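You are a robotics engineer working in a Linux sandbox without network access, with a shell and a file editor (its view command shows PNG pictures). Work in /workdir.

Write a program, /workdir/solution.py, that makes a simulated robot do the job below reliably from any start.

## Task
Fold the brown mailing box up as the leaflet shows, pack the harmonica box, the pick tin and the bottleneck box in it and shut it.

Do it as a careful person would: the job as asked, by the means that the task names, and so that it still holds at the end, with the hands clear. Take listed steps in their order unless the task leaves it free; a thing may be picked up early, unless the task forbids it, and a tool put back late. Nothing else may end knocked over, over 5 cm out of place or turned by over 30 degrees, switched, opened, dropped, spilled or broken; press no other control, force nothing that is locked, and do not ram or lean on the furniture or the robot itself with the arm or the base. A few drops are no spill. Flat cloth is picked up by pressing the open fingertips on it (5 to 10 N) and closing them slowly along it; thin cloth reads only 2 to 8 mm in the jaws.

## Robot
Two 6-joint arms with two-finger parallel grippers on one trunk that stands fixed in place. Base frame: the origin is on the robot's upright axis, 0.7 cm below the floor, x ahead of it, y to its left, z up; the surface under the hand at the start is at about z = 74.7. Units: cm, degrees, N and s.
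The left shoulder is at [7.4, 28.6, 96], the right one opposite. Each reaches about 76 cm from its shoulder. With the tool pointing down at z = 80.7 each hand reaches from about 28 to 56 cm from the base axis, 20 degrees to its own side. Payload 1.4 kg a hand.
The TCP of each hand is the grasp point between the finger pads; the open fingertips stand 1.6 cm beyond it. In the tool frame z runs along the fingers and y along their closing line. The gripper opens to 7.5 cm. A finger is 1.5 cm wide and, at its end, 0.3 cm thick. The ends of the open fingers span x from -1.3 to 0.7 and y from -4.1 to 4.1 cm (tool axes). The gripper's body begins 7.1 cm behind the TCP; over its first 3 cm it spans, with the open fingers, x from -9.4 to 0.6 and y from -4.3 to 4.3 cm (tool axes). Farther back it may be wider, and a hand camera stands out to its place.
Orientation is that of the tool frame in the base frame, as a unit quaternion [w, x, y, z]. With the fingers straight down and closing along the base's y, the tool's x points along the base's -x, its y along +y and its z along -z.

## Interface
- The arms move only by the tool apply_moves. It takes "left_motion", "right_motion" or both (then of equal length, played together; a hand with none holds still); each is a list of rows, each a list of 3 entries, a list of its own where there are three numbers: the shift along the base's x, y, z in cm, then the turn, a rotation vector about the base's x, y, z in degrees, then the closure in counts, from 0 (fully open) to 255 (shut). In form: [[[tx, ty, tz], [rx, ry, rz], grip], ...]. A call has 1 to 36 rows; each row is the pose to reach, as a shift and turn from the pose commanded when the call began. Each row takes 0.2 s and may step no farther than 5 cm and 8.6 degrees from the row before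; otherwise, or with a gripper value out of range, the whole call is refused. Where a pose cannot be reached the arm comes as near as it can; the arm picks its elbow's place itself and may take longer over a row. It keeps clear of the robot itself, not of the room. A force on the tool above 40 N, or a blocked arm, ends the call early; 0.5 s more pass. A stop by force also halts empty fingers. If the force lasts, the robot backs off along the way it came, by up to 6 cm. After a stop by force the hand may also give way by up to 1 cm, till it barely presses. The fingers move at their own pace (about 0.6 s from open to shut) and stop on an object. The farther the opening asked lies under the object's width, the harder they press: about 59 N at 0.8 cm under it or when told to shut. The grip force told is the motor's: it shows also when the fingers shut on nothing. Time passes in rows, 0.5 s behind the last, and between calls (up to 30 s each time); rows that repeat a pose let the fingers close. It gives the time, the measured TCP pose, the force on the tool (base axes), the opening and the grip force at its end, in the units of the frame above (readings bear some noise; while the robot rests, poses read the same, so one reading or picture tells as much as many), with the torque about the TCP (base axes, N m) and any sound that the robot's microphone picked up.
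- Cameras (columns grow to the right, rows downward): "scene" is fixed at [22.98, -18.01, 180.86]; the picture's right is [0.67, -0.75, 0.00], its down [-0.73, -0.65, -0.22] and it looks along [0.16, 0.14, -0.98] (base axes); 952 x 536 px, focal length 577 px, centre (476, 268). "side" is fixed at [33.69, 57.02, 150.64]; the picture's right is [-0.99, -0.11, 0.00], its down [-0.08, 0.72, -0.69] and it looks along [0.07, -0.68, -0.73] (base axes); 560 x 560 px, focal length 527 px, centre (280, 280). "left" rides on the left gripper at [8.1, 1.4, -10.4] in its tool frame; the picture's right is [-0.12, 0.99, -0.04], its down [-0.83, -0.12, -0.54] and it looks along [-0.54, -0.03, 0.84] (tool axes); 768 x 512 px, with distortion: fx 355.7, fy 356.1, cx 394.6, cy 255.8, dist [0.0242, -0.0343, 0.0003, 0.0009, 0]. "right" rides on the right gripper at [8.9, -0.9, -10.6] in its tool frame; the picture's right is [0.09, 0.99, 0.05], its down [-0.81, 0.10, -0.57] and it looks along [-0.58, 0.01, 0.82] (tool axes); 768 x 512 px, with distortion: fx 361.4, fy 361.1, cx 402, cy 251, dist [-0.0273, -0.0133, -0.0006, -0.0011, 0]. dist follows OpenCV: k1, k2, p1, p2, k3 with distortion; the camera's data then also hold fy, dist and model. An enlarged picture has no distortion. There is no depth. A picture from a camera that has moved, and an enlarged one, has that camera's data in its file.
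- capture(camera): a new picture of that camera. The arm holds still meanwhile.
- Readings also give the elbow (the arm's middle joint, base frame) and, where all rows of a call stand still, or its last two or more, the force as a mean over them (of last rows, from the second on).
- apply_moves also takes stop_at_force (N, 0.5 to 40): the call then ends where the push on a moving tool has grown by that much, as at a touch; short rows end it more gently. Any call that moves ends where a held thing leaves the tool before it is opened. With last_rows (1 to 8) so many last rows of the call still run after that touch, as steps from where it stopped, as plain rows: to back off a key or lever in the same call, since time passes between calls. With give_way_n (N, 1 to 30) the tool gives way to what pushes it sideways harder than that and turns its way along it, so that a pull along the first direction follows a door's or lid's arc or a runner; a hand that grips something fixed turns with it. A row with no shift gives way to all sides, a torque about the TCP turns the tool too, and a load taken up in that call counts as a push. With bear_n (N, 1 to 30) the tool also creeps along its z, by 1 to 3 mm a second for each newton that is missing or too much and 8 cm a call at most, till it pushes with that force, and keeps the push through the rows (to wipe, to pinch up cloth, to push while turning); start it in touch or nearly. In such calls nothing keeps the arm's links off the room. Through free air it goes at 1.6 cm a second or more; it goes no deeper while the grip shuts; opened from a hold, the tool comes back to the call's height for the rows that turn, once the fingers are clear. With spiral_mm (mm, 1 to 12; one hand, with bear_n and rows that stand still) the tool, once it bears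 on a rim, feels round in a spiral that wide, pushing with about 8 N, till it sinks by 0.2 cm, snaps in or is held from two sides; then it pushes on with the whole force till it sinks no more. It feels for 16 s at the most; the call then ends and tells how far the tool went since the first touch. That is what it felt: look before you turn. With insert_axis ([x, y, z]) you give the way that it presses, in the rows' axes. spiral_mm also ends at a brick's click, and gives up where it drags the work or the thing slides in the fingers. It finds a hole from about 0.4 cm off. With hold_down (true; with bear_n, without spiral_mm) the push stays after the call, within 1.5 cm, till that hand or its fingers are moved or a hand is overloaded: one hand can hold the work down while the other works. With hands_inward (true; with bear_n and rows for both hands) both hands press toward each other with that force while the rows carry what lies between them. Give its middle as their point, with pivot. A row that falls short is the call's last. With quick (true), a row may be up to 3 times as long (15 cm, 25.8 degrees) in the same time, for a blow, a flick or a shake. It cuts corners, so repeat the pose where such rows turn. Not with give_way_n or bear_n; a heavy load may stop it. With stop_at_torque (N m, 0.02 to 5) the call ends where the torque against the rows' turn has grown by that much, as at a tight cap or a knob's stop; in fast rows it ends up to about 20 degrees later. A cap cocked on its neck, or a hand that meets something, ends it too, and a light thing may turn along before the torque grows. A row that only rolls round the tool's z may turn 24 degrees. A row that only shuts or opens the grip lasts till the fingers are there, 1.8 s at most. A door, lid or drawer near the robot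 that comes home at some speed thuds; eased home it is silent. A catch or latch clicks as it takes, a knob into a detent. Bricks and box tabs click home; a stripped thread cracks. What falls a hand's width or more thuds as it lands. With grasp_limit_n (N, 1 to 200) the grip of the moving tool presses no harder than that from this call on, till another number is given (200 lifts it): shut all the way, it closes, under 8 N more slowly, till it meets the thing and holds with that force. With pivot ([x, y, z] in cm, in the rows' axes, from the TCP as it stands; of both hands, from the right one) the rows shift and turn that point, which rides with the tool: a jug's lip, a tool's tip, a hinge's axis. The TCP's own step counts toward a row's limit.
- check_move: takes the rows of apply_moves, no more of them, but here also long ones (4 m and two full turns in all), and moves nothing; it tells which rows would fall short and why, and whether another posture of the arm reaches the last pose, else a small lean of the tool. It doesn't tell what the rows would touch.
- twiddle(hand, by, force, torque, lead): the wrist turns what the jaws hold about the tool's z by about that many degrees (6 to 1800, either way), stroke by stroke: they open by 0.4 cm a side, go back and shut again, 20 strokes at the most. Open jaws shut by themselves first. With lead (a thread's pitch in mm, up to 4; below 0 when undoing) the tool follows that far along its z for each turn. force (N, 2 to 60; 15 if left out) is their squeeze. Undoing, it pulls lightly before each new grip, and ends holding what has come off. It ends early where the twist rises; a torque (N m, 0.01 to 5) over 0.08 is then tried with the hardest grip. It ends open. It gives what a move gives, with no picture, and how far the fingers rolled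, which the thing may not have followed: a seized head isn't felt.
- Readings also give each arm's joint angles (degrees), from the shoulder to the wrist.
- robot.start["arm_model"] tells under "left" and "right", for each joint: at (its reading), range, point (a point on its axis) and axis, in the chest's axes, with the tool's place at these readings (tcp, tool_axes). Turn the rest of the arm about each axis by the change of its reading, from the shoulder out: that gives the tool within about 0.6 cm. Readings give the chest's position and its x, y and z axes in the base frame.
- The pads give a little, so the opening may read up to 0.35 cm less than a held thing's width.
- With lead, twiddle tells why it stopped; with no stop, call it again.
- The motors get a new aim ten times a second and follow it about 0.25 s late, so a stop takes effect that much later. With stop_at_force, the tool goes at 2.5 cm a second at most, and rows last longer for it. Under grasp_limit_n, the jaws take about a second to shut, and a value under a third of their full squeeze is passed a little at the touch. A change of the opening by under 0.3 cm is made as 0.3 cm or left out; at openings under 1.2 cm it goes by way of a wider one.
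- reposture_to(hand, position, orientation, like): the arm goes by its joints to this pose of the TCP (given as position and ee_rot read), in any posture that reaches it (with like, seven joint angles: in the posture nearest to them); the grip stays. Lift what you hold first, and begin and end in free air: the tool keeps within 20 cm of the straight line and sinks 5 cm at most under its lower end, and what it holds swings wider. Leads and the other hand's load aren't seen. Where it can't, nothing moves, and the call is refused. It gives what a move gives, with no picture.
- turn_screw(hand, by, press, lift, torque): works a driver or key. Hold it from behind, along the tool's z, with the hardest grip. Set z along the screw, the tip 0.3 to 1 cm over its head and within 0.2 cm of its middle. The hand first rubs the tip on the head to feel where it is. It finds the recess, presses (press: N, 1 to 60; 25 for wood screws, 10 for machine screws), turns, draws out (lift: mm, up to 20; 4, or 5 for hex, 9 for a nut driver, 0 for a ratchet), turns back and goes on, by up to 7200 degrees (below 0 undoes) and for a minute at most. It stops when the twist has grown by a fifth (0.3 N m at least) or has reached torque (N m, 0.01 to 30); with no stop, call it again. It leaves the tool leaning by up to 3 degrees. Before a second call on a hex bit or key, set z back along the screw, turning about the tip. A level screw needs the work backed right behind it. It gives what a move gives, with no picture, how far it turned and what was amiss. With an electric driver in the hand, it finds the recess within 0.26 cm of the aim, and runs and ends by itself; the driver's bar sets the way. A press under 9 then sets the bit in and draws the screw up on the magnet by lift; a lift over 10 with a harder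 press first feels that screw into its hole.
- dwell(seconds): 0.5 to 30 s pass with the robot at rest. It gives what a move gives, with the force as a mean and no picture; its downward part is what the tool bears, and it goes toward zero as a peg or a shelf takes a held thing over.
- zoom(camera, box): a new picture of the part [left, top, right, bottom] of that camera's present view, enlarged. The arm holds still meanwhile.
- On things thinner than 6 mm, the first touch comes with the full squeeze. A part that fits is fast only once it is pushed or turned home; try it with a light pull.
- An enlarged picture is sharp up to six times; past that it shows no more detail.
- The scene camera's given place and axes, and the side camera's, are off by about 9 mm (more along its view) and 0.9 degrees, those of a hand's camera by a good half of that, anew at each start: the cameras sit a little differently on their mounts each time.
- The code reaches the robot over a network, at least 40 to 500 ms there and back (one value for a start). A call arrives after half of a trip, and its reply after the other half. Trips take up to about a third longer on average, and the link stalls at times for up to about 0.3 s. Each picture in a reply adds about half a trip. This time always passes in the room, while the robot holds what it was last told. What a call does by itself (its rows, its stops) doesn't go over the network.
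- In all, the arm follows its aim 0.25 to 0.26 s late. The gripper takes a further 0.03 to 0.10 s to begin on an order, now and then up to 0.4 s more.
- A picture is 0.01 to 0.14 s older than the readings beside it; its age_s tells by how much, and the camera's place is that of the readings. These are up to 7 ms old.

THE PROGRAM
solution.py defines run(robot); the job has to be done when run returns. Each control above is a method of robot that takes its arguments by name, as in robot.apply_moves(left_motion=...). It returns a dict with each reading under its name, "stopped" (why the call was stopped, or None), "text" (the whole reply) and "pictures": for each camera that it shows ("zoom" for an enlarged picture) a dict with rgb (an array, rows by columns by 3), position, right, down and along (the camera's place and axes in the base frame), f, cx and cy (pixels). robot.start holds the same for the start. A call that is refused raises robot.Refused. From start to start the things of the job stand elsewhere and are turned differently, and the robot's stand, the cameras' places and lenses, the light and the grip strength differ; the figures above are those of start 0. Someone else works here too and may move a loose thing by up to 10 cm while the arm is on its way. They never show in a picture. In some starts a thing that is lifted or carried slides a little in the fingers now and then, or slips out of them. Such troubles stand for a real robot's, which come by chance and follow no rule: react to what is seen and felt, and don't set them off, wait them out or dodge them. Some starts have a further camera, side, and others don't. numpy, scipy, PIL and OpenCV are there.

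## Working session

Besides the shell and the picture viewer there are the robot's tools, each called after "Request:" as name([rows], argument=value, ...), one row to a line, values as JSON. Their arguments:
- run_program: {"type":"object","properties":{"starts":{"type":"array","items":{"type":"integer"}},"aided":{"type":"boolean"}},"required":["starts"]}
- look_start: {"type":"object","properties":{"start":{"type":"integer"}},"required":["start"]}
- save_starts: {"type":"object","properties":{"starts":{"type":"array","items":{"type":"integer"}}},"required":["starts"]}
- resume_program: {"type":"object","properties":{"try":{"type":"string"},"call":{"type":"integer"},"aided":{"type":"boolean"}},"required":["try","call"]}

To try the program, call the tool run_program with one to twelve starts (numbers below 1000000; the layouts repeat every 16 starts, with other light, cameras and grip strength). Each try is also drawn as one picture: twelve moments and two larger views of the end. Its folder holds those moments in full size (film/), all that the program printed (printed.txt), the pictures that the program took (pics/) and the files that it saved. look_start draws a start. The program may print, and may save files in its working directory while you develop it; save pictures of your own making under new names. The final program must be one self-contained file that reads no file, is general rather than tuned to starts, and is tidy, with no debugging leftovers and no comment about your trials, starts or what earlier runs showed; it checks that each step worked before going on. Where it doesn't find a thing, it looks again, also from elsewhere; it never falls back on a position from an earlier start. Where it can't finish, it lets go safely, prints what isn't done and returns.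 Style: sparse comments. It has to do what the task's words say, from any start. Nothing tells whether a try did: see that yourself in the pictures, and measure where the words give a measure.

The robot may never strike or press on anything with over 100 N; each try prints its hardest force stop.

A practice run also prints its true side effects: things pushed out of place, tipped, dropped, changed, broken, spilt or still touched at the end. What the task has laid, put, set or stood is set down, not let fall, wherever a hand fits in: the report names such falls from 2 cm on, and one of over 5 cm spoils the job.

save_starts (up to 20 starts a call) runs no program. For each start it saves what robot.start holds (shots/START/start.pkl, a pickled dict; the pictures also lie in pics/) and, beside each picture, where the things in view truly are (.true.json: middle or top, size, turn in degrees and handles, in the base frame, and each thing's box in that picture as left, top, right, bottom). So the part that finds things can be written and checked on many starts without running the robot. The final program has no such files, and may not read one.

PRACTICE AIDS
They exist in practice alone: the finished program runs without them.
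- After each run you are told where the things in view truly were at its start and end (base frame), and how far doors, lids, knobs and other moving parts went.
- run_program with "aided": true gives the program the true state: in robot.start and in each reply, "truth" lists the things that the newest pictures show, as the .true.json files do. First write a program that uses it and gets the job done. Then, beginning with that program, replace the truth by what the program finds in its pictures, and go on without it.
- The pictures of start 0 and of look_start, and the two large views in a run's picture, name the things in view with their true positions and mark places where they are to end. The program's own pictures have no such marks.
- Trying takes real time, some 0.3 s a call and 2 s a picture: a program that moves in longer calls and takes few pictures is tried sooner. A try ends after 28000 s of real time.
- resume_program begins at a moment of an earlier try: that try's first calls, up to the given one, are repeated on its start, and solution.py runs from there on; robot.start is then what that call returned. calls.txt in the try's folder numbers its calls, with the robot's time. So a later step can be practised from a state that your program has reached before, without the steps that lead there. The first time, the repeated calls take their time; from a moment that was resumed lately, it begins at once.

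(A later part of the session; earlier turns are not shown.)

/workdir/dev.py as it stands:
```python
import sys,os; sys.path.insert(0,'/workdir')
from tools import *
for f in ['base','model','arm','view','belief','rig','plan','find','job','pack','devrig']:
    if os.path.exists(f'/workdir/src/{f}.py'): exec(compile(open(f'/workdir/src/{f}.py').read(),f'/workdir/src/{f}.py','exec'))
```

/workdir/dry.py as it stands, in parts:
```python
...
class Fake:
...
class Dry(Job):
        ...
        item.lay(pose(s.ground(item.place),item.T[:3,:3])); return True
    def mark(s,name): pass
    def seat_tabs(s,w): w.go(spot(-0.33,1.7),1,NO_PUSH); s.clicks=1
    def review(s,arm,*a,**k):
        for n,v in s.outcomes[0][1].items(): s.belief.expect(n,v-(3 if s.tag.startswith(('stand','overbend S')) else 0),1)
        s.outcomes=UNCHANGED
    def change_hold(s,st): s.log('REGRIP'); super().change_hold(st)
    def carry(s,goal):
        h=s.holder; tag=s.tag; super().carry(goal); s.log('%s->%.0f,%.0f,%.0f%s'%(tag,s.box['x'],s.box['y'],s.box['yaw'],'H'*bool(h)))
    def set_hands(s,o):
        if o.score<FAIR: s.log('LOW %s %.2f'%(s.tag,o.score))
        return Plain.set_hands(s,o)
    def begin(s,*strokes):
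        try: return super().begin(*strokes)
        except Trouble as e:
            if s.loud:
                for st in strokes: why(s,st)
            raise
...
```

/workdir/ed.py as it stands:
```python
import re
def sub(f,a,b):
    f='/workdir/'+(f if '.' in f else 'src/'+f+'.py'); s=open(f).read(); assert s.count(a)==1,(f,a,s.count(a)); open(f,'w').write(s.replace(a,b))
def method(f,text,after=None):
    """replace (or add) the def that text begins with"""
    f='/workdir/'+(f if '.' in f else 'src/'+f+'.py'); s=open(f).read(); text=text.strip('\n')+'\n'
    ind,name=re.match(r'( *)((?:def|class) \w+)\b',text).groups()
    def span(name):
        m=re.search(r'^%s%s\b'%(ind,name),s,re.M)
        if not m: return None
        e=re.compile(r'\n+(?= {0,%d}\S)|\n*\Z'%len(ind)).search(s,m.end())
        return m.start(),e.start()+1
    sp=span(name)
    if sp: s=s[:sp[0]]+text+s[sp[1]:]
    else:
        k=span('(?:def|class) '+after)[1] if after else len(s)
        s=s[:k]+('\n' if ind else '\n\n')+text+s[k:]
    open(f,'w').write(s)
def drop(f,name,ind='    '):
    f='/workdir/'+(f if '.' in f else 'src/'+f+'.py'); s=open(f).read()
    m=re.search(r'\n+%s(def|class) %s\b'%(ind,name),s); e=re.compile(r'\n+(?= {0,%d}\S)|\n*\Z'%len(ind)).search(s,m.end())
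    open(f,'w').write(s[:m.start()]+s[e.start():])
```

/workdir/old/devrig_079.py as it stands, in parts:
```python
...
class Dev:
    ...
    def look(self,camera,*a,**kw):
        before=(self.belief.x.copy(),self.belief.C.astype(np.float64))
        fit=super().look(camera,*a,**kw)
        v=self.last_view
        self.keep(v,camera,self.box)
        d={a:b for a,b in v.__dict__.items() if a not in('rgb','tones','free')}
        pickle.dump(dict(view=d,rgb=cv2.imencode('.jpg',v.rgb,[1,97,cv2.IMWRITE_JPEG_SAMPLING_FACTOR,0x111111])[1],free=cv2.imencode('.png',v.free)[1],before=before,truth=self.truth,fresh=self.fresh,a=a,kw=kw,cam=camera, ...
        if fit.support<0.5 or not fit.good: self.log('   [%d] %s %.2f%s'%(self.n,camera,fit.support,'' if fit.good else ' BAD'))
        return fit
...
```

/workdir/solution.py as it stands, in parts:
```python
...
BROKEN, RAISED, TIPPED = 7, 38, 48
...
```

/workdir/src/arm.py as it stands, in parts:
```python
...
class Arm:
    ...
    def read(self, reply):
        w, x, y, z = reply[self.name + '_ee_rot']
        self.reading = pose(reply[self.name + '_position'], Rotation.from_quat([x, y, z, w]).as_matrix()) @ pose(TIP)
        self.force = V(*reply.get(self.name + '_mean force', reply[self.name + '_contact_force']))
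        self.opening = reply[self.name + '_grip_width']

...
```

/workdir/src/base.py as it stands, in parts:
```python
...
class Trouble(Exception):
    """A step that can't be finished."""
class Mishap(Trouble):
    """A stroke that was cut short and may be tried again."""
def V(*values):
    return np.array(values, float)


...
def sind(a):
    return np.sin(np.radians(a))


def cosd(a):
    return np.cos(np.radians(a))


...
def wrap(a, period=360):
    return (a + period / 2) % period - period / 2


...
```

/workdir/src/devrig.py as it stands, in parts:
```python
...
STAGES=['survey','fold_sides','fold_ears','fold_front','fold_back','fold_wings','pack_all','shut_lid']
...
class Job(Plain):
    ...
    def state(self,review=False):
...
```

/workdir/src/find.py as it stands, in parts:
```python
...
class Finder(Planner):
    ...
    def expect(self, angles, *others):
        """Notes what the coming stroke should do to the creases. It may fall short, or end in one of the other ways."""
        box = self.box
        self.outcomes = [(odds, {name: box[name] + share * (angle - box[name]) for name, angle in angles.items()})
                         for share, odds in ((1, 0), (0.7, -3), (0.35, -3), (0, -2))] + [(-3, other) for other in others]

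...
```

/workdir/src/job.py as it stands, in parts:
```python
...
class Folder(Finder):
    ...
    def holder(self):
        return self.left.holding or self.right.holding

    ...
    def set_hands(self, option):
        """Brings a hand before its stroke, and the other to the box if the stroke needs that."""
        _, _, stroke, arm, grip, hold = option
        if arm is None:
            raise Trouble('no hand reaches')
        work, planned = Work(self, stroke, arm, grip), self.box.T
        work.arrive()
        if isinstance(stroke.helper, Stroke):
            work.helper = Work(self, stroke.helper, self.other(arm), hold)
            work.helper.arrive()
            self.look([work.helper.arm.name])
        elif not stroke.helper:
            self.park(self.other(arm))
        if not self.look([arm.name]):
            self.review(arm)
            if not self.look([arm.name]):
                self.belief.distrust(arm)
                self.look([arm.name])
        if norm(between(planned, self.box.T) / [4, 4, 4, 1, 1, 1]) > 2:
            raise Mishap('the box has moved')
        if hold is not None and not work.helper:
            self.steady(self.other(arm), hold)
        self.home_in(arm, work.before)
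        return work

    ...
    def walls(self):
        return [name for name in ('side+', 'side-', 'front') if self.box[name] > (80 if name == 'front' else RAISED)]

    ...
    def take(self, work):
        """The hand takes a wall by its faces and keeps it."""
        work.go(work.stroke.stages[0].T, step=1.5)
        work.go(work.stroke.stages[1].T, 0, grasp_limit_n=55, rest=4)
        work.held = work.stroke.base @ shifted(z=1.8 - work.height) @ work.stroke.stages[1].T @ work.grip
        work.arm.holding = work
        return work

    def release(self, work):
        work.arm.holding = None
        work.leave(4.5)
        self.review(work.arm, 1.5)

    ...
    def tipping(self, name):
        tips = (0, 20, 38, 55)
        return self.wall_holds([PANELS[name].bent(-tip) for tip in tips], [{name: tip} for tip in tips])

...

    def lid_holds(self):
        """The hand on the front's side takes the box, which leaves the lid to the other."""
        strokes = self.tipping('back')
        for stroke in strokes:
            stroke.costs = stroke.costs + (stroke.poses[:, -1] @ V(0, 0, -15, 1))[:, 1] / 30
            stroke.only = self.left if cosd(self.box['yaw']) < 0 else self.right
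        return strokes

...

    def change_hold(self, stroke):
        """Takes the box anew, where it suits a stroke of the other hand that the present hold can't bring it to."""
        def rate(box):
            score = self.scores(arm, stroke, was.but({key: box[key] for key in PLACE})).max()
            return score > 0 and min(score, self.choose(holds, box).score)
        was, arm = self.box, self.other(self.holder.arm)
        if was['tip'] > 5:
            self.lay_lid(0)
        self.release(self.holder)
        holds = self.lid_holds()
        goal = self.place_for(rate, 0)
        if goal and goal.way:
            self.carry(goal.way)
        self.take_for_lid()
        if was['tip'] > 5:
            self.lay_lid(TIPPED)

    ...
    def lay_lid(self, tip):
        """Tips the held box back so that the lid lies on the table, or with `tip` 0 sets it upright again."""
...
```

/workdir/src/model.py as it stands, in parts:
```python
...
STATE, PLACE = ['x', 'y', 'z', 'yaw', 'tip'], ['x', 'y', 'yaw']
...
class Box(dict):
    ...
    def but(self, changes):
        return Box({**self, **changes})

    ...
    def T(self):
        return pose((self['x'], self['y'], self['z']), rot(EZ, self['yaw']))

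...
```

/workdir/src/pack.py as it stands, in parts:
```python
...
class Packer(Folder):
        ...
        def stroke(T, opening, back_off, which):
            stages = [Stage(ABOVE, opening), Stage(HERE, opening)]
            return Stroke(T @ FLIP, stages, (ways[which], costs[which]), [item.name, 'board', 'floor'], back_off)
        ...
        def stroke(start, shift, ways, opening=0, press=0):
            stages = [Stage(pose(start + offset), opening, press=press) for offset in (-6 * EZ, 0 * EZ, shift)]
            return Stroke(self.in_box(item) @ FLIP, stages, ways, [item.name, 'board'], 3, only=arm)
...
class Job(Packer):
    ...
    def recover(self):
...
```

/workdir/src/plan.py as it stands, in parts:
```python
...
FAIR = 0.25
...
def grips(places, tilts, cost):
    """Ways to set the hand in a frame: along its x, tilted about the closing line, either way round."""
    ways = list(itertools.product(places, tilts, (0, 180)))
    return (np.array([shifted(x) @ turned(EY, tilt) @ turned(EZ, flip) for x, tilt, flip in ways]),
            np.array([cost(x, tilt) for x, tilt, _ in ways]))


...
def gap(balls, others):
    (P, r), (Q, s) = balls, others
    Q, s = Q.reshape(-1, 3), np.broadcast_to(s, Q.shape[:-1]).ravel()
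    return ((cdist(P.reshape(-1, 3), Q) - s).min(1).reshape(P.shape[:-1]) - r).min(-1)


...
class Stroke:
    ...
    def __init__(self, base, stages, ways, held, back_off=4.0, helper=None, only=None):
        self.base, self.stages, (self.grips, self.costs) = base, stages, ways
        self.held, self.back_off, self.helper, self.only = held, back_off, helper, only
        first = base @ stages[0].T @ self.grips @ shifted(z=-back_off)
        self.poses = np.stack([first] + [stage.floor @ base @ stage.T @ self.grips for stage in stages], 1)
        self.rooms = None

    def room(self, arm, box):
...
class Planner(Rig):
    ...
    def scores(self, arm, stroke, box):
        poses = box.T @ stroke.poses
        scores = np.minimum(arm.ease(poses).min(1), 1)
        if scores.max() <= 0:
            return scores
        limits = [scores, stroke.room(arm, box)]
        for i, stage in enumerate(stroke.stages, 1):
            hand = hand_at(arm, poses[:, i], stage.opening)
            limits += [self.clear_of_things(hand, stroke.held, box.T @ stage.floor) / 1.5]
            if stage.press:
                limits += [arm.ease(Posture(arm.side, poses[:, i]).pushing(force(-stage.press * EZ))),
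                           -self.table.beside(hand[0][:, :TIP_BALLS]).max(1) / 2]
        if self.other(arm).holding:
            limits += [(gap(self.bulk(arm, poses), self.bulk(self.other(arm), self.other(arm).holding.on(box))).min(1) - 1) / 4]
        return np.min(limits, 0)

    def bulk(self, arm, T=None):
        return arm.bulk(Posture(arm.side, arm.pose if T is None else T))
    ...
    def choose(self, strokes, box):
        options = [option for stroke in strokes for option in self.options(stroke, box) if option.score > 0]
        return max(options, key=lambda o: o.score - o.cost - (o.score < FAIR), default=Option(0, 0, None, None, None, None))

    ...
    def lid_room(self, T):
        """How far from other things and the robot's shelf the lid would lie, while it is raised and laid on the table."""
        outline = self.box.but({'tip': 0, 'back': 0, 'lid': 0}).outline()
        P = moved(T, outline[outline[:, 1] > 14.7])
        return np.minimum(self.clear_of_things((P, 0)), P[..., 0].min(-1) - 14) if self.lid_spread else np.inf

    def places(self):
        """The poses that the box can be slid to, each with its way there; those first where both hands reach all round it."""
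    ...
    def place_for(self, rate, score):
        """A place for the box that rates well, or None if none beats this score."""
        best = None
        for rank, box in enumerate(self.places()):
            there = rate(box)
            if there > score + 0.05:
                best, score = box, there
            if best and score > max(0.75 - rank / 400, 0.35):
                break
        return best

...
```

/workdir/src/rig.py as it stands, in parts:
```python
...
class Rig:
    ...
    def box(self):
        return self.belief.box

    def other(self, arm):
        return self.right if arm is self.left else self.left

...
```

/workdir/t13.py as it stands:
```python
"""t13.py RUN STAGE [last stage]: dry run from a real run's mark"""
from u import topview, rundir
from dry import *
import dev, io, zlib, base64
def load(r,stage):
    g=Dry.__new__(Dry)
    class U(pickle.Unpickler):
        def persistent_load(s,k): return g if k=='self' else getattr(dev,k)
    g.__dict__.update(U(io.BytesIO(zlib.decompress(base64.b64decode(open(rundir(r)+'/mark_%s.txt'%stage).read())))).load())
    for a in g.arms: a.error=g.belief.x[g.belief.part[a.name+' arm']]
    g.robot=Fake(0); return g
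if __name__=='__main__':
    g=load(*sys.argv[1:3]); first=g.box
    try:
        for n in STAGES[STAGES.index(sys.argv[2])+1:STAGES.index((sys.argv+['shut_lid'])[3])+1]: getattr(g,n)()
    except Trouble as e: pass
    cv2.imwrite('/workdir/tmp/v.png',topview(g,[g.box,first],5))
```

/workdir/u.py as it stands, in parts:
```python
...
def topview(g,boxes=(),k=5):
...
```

View /workdir/tmp/v.png

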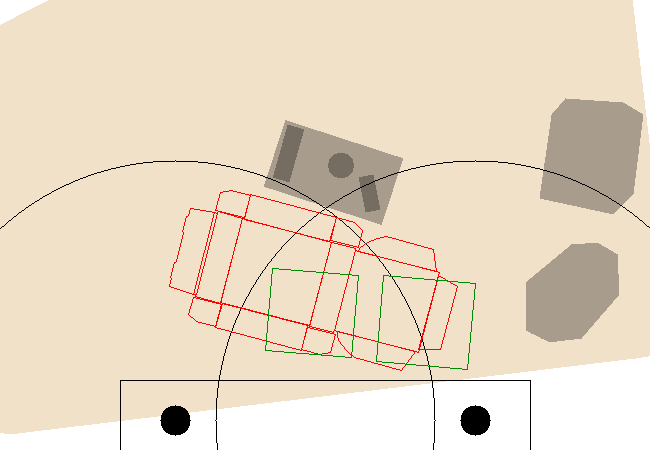

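```bash
cd /workdir && cat > tmp/e.py <<'E'
from ed import *
method('job','''    def change_hold(self, stroke):
        """Takes the box anew, where it suits a stroke of the other hand that the present hold can't bring it to."""
        def rate(box):
            scores = self.scores(arm, stroke, was.but({key: box[key] for key in PLACE}))
            for hold in holds:
                hold.shuns = self.bulk(arm, box.T @ stroke.poses[scores.argmax()])
            return scores.max() > 0 and min(scores.max(), self.choose(holds, box).score)
        was, arm = self.box, self.other(self.holder.arm)
        if was['tip'] > 5:
            self.lay_lid(0)
        self.release(self.holder)
        holds = self.lid_holds()
        self.take(self.begin(*holds, rate=rate))
        if was['tip'] > 5:
            self.lay_lid(TIPPED)
''')
method('job','''    def begin(self, *strokes, rate=None):
        """Slides the box to where one of these strokes can be made, if need be, and sets a hand for it."""
        first_hold, rate = self.holder, rate or (lambda box: self.choose(strokes, box).score)
        for _ in range(4 * bool(self.walls())):
            score = rate(self.box) * (self.lid_room(self.box.T) > 0.3)
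            goal = score < FAIR and self.place_for(rate, score)
            if goal:
                self.carry(goal.way)
            elif score < FAIR / 2 and first_hold and self.holder is first_hold:
                self.change_hold(strokes[0])
            else:
                break
        rate(self.box)
        return self.set_hands(self.choose(strokes, self.box))
''')
sub('job',"raise Trouble('no hand reaches')","raise Mishap('no hand reaches')")
sub('plan',"        self.rooms = None\n","        self.rooms = self.shuns = None\n")
sub('plan',"""        return np.min(limits, 0)

    def bulk""","""        if stroke.shuns:
            limits += [(gap(self.bulk(arm, poses[:, -1]), stroke.shuns) - 1) / 4]
        return np.min(limits, 0)

    def bulk""")
E
./py tmp/e.py; sed -i 's/def begin(s,\*strokes):/def begin(s,*strokes,**k):/; s/super().begin(\*strokes)/super().begin(*strokes,**k)/' dry.py; cat py; time ./dd 1 101 201 301 401 3 303 503 1003 1303 1403 11 111 211 8 108 | sed 's/ [lr] t[0-9]* [0-9.]*//g' | cut -c1-420
```

```text
#!/bin/bash
cd /workdir; OMP_NUM_THREADS=1 OPENBLAS_NUM_THREADS=1 PYTHONPATH=/workdir:$PYTHONPATH python3 "$@"
== 1: at 27,15,173; overbend S-->39,6,173; BE-->37,3,173; raise_back->37,9,173H; bc W+->35,3,193H; end->37,3,183H; harm; pick; bott; t=624 cpu=21
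== 3: at 27,21,-179; overbend S-->31,9,-189; bc S+->33,15,-199; BE+->41,30,-209; roll_front->33,9,-189; bc FL->33,21,-189H; REGRIP; change_hold->41,36,-199; LOW change_hold 0.21; LOW bc W+ 0.06; stand_up W+->41,39,-199H; REGRIP; change_hold->43,42,-199; end->33,9,-189H; harm; pick; bott; t=717 cpu=29
== 8: at 30,9,169; bc S+->38,6,169; overbend W-->40,6,169H; bc W+->38,27,189H; overbend W+->38,6,179H; end->38,6,169H; harm; pick; bott; t=605 cpu=14
== 11: at 25,19,-179; overbend S-->35,4,-179; bc S+->39,4,-189; raise_back->35,10,-189H; overbend W-->39,7,-189H; bc W+->35,1,-169H; LOW bc W+ 0.23; overbend W+->41,16,-189H; end->39,7,-189H; harm; pick; bott; t=628 cpu=20
== 101: at 23,18,184; overbend S-->37,6,184; raise_back->37,15,174H; bc W+->35,6,194H; end->37,6,184H; harm; pick; bott; t=587 cpu=18
== 108: at 30,2,178; bc S+->40,5,168; bc W+->40,23,188H; overbend W+->40,5,178H; end->38,5,178H; harm; pick; bott; t=598 cpu=13
== 111: at 26,21,-187; overbend S-->34,6,-187; bc S+->38,6,-197; BE+->42,18,-207; bc W+->44,30,-197H; end->38,6,-197H; harm; pick; bott; t=630 cpu=16
== 201: at 24,13,185; overbend S-->38,4,185; raise_back->38,10,175H; bc W+->38,7,185H; harm; pick; bott; t=570 cpu=18
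== 211: at 25,15,-180; overbend S-->35,6,-190; bc S+->37,6,-200; BE+->33,-0,-170; lift_back->37,3,-190; bc W+->35,-3,-170H; LOW bc W+ 0.23; overbend W+->37,21,-180H; end->37,6,-180H; harm; pick; bott; t=627 cpu=21
== 301: at 26,13,171; overbend S-->36,4,171; BE+->36,-2,181; raise_back->38,7,161H; bc W+->36,13,181H; REGRIP; change_hold->28,7,201; end->38,7,181H; harm; pick; pack_all->38,7,171; bott; t=669 cpu=27
== 303: at 30,27,-186; overbend S-->32,12,-196; bc S+->34,18,-206; BE+->44,33,-216; roll_front->34,12,-196; lift_back->32,24,-186; REGRIP; change_hold->36,27,-196; LOW bc FL 0.17; REGRIP; LOW change_hold 0.00;    MISHAP change_hold no hand reaches; [0] change_hold: box 27.4 21.3 -179 ERR(+8.1 +5.7 -0.0 -17) S-=0(89) S+=0(89) FE-=-0(89) FE+=-0(89) BE-=0(90) F=-0(90) B=-0(30); REGRIP; LOW change_hold 0.00;    MISHAP ch
== 401: at 25,8,178; overbend S-->35,5,178; bc S+->39,5,168; bc W+->45,17,168H; end->39,8,178H; harm; pick; pack_all->39,5,178; bott; t=613 cpu=18
== 503: at 27,25,-181; overbend S-->29,10,-181; bc S+->35,22,-201; BE+->45,34,-221; LOW BE+ 0.24; BE-->37,31,-201; REGRIP; LOW change_hold 0.00;    MISHAP change_hold no hand reaches; [0] change_hold: box 27.4 21.3 -179 ERR(+9.3 +9.5 -0.0 -22) S-=0(89) S+=0(89) FE-=-0(89) FE+=-0(89) BE-=0(90) F=-0(90) B=-0(20); raise_back->29,10,-181H; TIGHT lay_lid -0.31 [-48.  45.  78.  88. -27. -57.]; REGRIP; TIGHT lay_lid -1.16 [
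== 1003: at 29,22,-186; overbend S-->33,13,-196; bc S+->33,13,-206; BE+->45,34,-216; roll_front->33,7,-196; lift_back->27,25,-176; REGRIP; LOW change_hold 0.00;    MISHAP change_hold no hand reaches; [0] change_hold: box 27.4 21.3 -179 ERR(-0.6 +3.7 -0.0 +3) S-=0(89) S+=0(89) FE-=-0(89) FE+=-0(89) BE-=0(90) F=-0(90) B=-0(30); REGRIP; LOW change_hold 0.00;    MISHAP change_hold no hand reaches; [0] change_hold: ERR(-0
== 1303: at 24,14,-175; overbend S-->30,8,-185; bc S+->34,17,-205; BE+->40,41,-195; roll_front->32,11,-195; carry 32,-1,-355->32,-1,-355; lift_back->32,-1,-355; REGRIP; LOW change_hold 0.00;    MISHAP change_hold no hand reaches; [0] change_hold: box 27.4 21.3 -179 ERR(+4.4 -22.1 -0.0 -176) S-=0(89) S+=0(89) FE-=-0(89) FE+=-0(89) BE-=0(90) F=-0(90) B=-0(20); carry 28,-1,-535->28,-1,-535; raise_back->28,-1,-535; REGRI
== 1403: at 26,17,-182; overbend S-->32,11,-192; bc S+->34,14,-212; BE+->44,26,-222; BE-->28,2,-182; lift_back->44,26,-222; REGRIP; LOW bc FL 0.00;    MISHAP bc FL no hand reaches; [0] bc FL: box 27.4 21.3 -179 ERR(+16.9 +4.9 -0.0 -43) S-=0(89) S+=0(89) FE-=-0(89) FE+=-0(89) BE-=0(90) F=-0(90) B=-0(48); REGRIP; LOW bc FL 0.00;    MISHAP bc FL no hand reaches; [0] bc FL: ERR(+16.9 +4.9 -0.0 -43) S-=0(89) S+=0(89) FE-=
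real	4m59.657s
user	7m9.889s
sys	0m59.130s
```

```bash
cd /workdir && cat > tmp/e.py <<'E'
from ed import *
method('job','''    def change_hold(self, stroke):
        """Takes the box anew, where it suits a stroke on the lid that the present hold can't bring it to."""
        def rate(box):
            arm = self.lid_hand(box)
            scores = self.scores(arm, stroke, was.but({key: box[key] for key in PLACE}))
            for hold in holds:
                hold.only, hold.shuns = self.other(arm), box.T @ stroke.poses[scores.argmax()]
            return scores.max() > 0 and min(scores.max(), self.choose(holds, box).score)
        was = self.box
        if was['tip'] > 5:
            self.lay_lid(0)
        self.release(self.holder)
        holds = self.lid_holds()
        self.take(self.begin(*holds, rate=rate))
        if was['tip'] > 5:
            self.lay_lid(TIPPED)
''')
method('job','''    def lid_holds(self):
        strokes = self.tipping('back')
        for stroke in strokes:
            stroke.costs = stroke.costs + (stroke.poses[:, -1] @ V(0, 0, -15, 1))[:, 1] / 30
            stroke.only = self.other(self.lid_hand(self.box))
        return strokes
''')
method('job','''    def lid_hand(self, box):
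        return self.right if cosd(box['yaw']) < 0 else self.left
''',after='seat_tabs')
sub('plan',"""        if stroke.shuns:
            limits += [(gap(self.bulk(arm, poses[:, -1]), stroke.shuns) - 1) / 4]""","""        if stroke.shuns is not None:
            limits += [(gap(self.bulk(arm, poses[:, -1]), self.bulk(self.other(arm), stroke.shuns)) - 1) / 4]""")
sub('plan',"max(0.75 - rank / 400, 0.35)","max(0.75 - rank / 400, 0.5)")
E
./py tmp/e.py; cat > tmp/e.py <<'E'
s=open('dry.py').read()
s=s.replace("    def mark(s,name): pass\n","    def mark(s,name): pass\n    def state(s,*a): return ''\n    def recover(s):\n        s.bad=s.__dict__.get('bad',0)+1\n        if s.bad>2: raise Trouble('too many')\n        super().recover()\n")
open('dry.py','w').write(s)
E
python3 tmp/e.py; time ./dd 3 103 203 303 403 503 1003 1303 1403 301 | sed 's/ [lr] t[0-9]* [0-9.]*//g; s/change_hold/ch/g' | cut -c1-420
```

```text
== 3: at 27,21,-179; overbend S-->31,9,-189; bc S+->33,15,-199; BE+->41,30,-209; roll_front->33,9,-189; bc FL->33,21,-189H; REGRIP; ch->41,36,-199; LOW ch 0.21; LOW bc W+ 0.06; stand_up W+->41,39,-199H; REGRIP; ch->43,42,-199; end->33,9,-189H; harm; pick; bott; t=717 cpu=48
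== 103: at 27,17,-183; overbend S-->33,8,-193; bc S+->33,11,-203; BE+->45,26,-223; BE-->29,2,-183; lift_back->25,23,-173; LOW bc FL 0.20; bc W-->25,29,-173H; overbend W-->27,29,-173H; REGRIP; ch->45,38,-203; end->33,14,-193H; harm; pick; bott; t=699 cpu=31
== 203: at 24,14,-172; overbend S-->30,8,-182; bc S+->34,14,-212; BE+->44,38,-212; roll_front->32,11,-192; lift_back->30,8,-182; overbend W-->28,-1,-162H; bc W+->28,2,-162H; LOW bc W+ 0.17; end->30,2,-182H; harm; pick; bott; t=654 cpu=17
== 301: at 26,13,171; overbend S-->36,4,171; BE+->36,-2,181; raise_back->38,7,161H; bc W+->36,13,181H; REGRIP; ch->30,25,201; stand_up W+->32,7,191H; end->38,7,181H; harm; pick; pack_all->38,7,171; bott; t=686 cpu=25
== 303: at 30,27,-186; overbend S-->32,12,-196; bc S+->34,18,-206; BE+->44,33,-216; roll_front->34,12,-196; lift_back->32,24,-186; REGRIP; ch->36,27,-196; LOW bc FL 0.17; REGRIP; LOW ch 0.00;    MISHAP ch no hand reaches; ; REGRIP; LOW ch 0.00;    MISHAP ch no hand reaches; ; REGRIP; LOW ch 0.00; TROUBLE ch Trouble('too many'); t=548 cpu=56
== 403: at 33,19,-187; bc S+->37,7,-197; BE+->43,19,-207; bc W+->41,31,-187H; end->37,10,-197H; harm; pick; bott; t=610 cpu=13
== 503: at 27,25,-181; overbend S-->29,10,-181; bc S+->35,22,-201; BE+->45,34,-221; LOW BE+ 0.24; BE-->37,31,-201; REGRIP; LOW ch 0.00;    MISHAP ch no hand reaches; ; raise_back->29,10,-181H; TIGHT lay_lid -0.31 [-48.  45.  78.  88. -27. -57.]; REGRIP; TIGHT lay_lid -1.16 [-51.  51.  69.  97. -28. -61.]; LOW ch 0.00;    MISHAP ch no hand reaches; ; bc FL->29,19,-181H; bc W-->29,10,-181H; overbend W-->31,25,-181H; RE
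== 1003: at 29,22,-186; overbend S-->33,13,-196; bc S+->33,13,-206; BE+->45,34,-216; roll_front->33,7,-196; lift_back->27,25,-176; REGRIP; LOW ch 0.00;    MISHAP ch no hand reaches; ; REGRIP; LOW ch 0.00;    MISHAP ch no hand reaches; ; REGRIP; LOW ch 0.00; TROUBLE ch Trouble('too many'); t=433 cpu=33
== 1303: at 24,14,-175; overbend S-->30,8,-185; bc S+->34,17,-205; BE+->40,41,-195; roll_front->32,11,-195; carry 32,-1,-355->32,-1,-355; lift_back->32,-1,-355; REGRIP; LOW ch 0.00;    MISHAP ch no hand reaches; ; carry 28,-1,-535->28,-1,-535; raise_back->28,-1,-535; REGRIP; LOW ch 0.00;    MISHAP ch no hand reaches; ; carry 32,-4,-355->32,-4,-355; raise_back->32,-4,-355; REGRIP; LOW ch 0.00; TROUBLE ch Trouble('too 
== 1403: at 26,17,-182; overbend S-->32,11,-192; bc S+->34,14,-212; BE+->44,26,-222; BE-->28,2,-182; lift_back->44,26,-222; REGRIP; ch->30,-7,-362; overbend W+->30,-1,-372H; bc W-->28,2,-382H; end->32,-4,-362H; harm; pick; bott; t=692 cpu=26
real	3m2.471s
user	4m44.662s
sys	0m29.133s
```

```bash
cd /workdir && cat > tmp/a.py <<'E'
from t13 import *
class Got(Exception): pass
ims=[]
for k in map(int,sys.argv[1:]):
    g=Dry(Fake(k)); g.log=lambda *a:0
    def ch(st): raise Got(st,g.tag)
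    g.change_hold=ch
    try:
        for n in STAGES: getattr(g,n)()
    except Got as e: st,tag=e.args
    was=g.box; g.holder.arm.holding=None; P=g.places(); g.belief.expect('tip',0,1); holds=g.lid_holds(); R=[]
    for b in P:
        arm=g.lid_hand(b); s=g.scores(arm,st,b)
        if s.max()<=0: continue
        u=b.but({'tip':0})
        for h in holds: h.only,h.shuns=g.other(arm),None
        a=g.choose(holds,u).score
        for h in holds: h.shuns=b.T@st.poses[s.argmax()]
        R.append((min(a,s.max()),s.max(),a,g.choose(holds,u).score,b['x'],b['y'],wrap(b['yaw'])))
    print(k,tag,len(P),len(R)); print(np.array(sorted(R)[::-1][:6]).round(2))
    im=topview(g,[was],4)
    for p in P: cv2.circle(im,(int((65-p['y'])*4),int((90-p['x'])*4)),1,(255,0,0),-1)
    for r in R: c=V((65-r[5])*4,(90-r[4])*4); cv2.line(im,tuple(map(int,c)),tuple(map(int,c+10*V(-cosd(r[6]),sind(r[6])))),(0,150,0) if r[2]>0 else (0,0,0))
    ims.append(im)
cv2.imwrite('/workdir/tmp/v.png',np.hstack(ims))
E
./py tmp/a.py 1003 1303 3
```

```text
cameras scene side; 1003 break_crease FL 990 568
[[   1.      1.      1.      0.     26.79   25.01 -176.48]
 [   1.      1.      1.      0.     26.79   -7.99   -6.48]
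 [   1.      1.      1.      0.     26.79   -7.99   -6.48]
 [   0.77    1.      0.77    0.     26.79   -4.99   -6.48]
 [   0.77    1.      0.77    0.     26.79   -4.99   -6.48]
 [   0.54    0.54    1.      0.     26.79   28.01 -176.48]]
cameras scene side; 1303 raise_back 523 181
[[ 0.26  1.    0.26  0.   27.82 -3.83 -5.14]
 [ 0.    1.    0.    0.   49.82 41.17 54.86]
 [ 0.    1.    0.    0.   49.82 38.17 54.86]
 [ 0.    1.    0.    0.   49.82 35.17 54.86]
 [ 0.    1.    0.    0.   49.82 35.17 44.86]
 [ 0.    1.    0.    0.   49.82 32.17 54.86]]
cameras scene side; 3 break_crease W+ 1321 1026
[[ 1.    1.    1.    0.   31.41 -8.72 11.01]
 [ 1.    1.    1.    0.   31.41 -8.72 11.01]
 [ 1.    1.    1.    0.   29.41 -8.72 11.01]
 [ 1.    1.    1.    0.   29.41 -8.72 11.01]
 [ 1.    1.    1.    0.   29.41 -8.72  1.01]
 [ 1.    1.    1.    0.   29.41 -8.72  1.01]]
```

View /workdir/tmp/v.png

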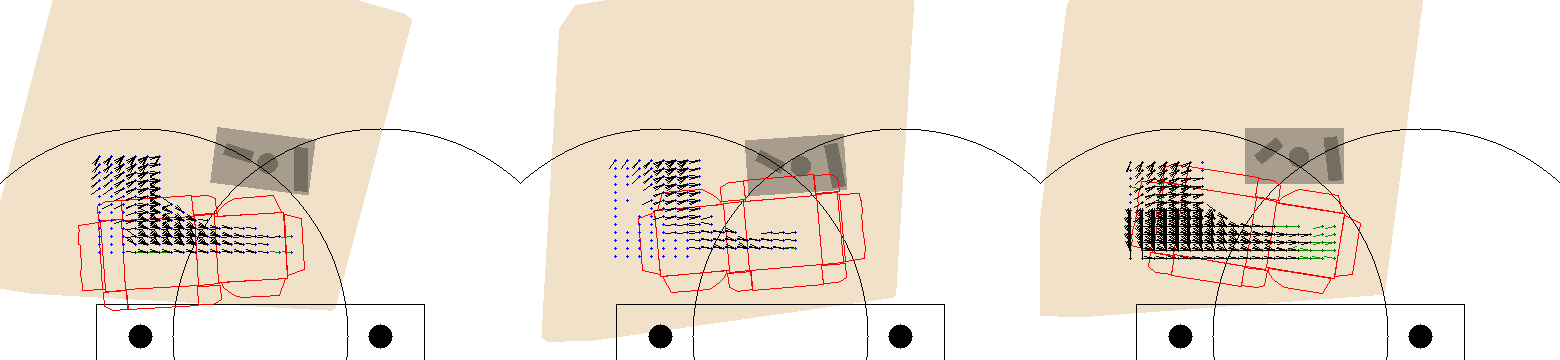

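```bash
cd /workdir && cat > tmp/b.py <<'E'
from t13 import *
class Got(Exception): pass
g=Dry(Fake(3)); g.log=lambda *a:0
def ch(st): raise Got(st,g.tag)
g.change_hold=ch
try:
    for n in STAGES: getattr(g,n)()
except Got as e: st,tag=e.args
was=g.box; g.holder.arm.holding=None; g.belief.expect('tip',0,1); holds=g.lid_holds()
b=was.but(dict(x=31.4,y=-8.7,yaw=11)); u=b.but({'tip':0}); s=g.scores(g.left,st,b); print('worker',[(round(st.grips[i][0,3]),round(s[i],1)) for i in np.flatnonzero(s>0.3)], s.argmax())
for h in holds:
    a=g.scores(g.right,h,u)
    for i in np.flatnonzero(a>0.2)[:6]:
        P=(b.T@h.poses[i]); print(h.held,a[i].round(2),P[-1][:3,3],P[-1][:3,2],[gap(g.bulk(g.right,P[-1]),g.bulk(g.left,b.T@st.poses[j])).round() for j in np.flatnonzero(s>0.3)][::3])
E
./py tmp/b.py | sed 's/np.float64//g'
```

```text
cameras scene side; worker [(-4, (0.7)), (-4, (1.0)), (-2, (0.5)), (-2, (1.0)), (-2, (1.0)), (0, (0.8)), (0, (1.0)), (0, (0.8)), (2, (0.6)), (2, (1.0)), (2, (0.8)), (4, (0.4)), (4, (1.0)), (4, (0.8))] 4
['side+'] 0.93 [39.21 -3.22 84.09] [ 0.01 -0.17 -0.98] [(-2.0), (-3.0), (-4.0), (-2.0), (-1.0)]
['side+'] 1.0 [38.93 -1.76 81.96] [ 0.01 -0.17 -0.98] [(-3.0), (-4.0), (-5.0), (-3.0), (-2.0)]
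['inner', 'top', 'front', 'front ear+', 'front ear-'] 0.2 [36.25 -7.43 89.18] [ 0.58 -0.63 -0.51] [(-4.0), (-4.0), (-3.0), (-2.0), (-1.0)]
['inner', 'top', 'front', 'front ear+', 'front ear-'] 0.22 [38.11 -7.07 89.18] [ 0.58 -0.63 -0.51] [(-3.0), (-3.0), (-3.0), (-3.0), (-2.0)]
```

```bash
cd /workdir && ls && wc -l src/*.py && cat mk.py
```

```text
__pycache__
at.py
dd
dev.py
dry.py
e1.py
e2.py
e3.py
e4.py
e5.py
e6.py
e7.py
e8.py
e9.py
ed.py
exp
fmap.py
lg
ll
mk.py
mk.sh
mv.py
old
pics
pk.py
pp
py
refit.py
runs
shots
solution.py
src
start0
t1.py
t10.py
t11.py
t12.py
t13.py
t2.py
t3.py
t4.py
t5.py
t6.py
t7.py
t8.py
t9.py
tmp
tools.py
u.py
   190 src/arm.py
   123 src/base.py
   100 src/belief.py
   128 src/devlib.py
   139 src/devrig.py
   252 src/find.py
   494 src/job.py
   164 src/model.py
   309 src/pack.py
   259 src/plan.py
   165 src/rig.py
   121 src/view.py
  2444 total
import sys,glob,os,re,py_compile
args=sys.argv[1:]; mark=None
if '-m' in args:
    i=args.index('-m'); mark=args[i+1]; del args[i:i+2]
final='final' in args
s=''.join(open(f'/workdir/src/{p}.py').read() for p in ['base','model','arm','view','belief','rig','plan','find','job','pack']+['devrig']*(not final))
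if mark:
    runs,name=mark.split(':'); ds=[sorted(glob.glob(f'/workdir/runs/{run}*'))[0] for run in runs.split(',')]
    s+='SAVED=%r\nSTAGE=%r\n'%([open(f'{d}/mark_{name}.txt').read() for d in ds],name)
    for d in ds: print(d,re.search(r'MARK %s (\d+)'%name,open(d+'/log.txt').read()).group(0))
for a in args*(not final): s+=open(a).read() if os.path.exists(a) else a+'\n'
open('/workdir/solution.py','w').write(s); py_compile.compile('/workdir/solution.py',doraise=True)
```

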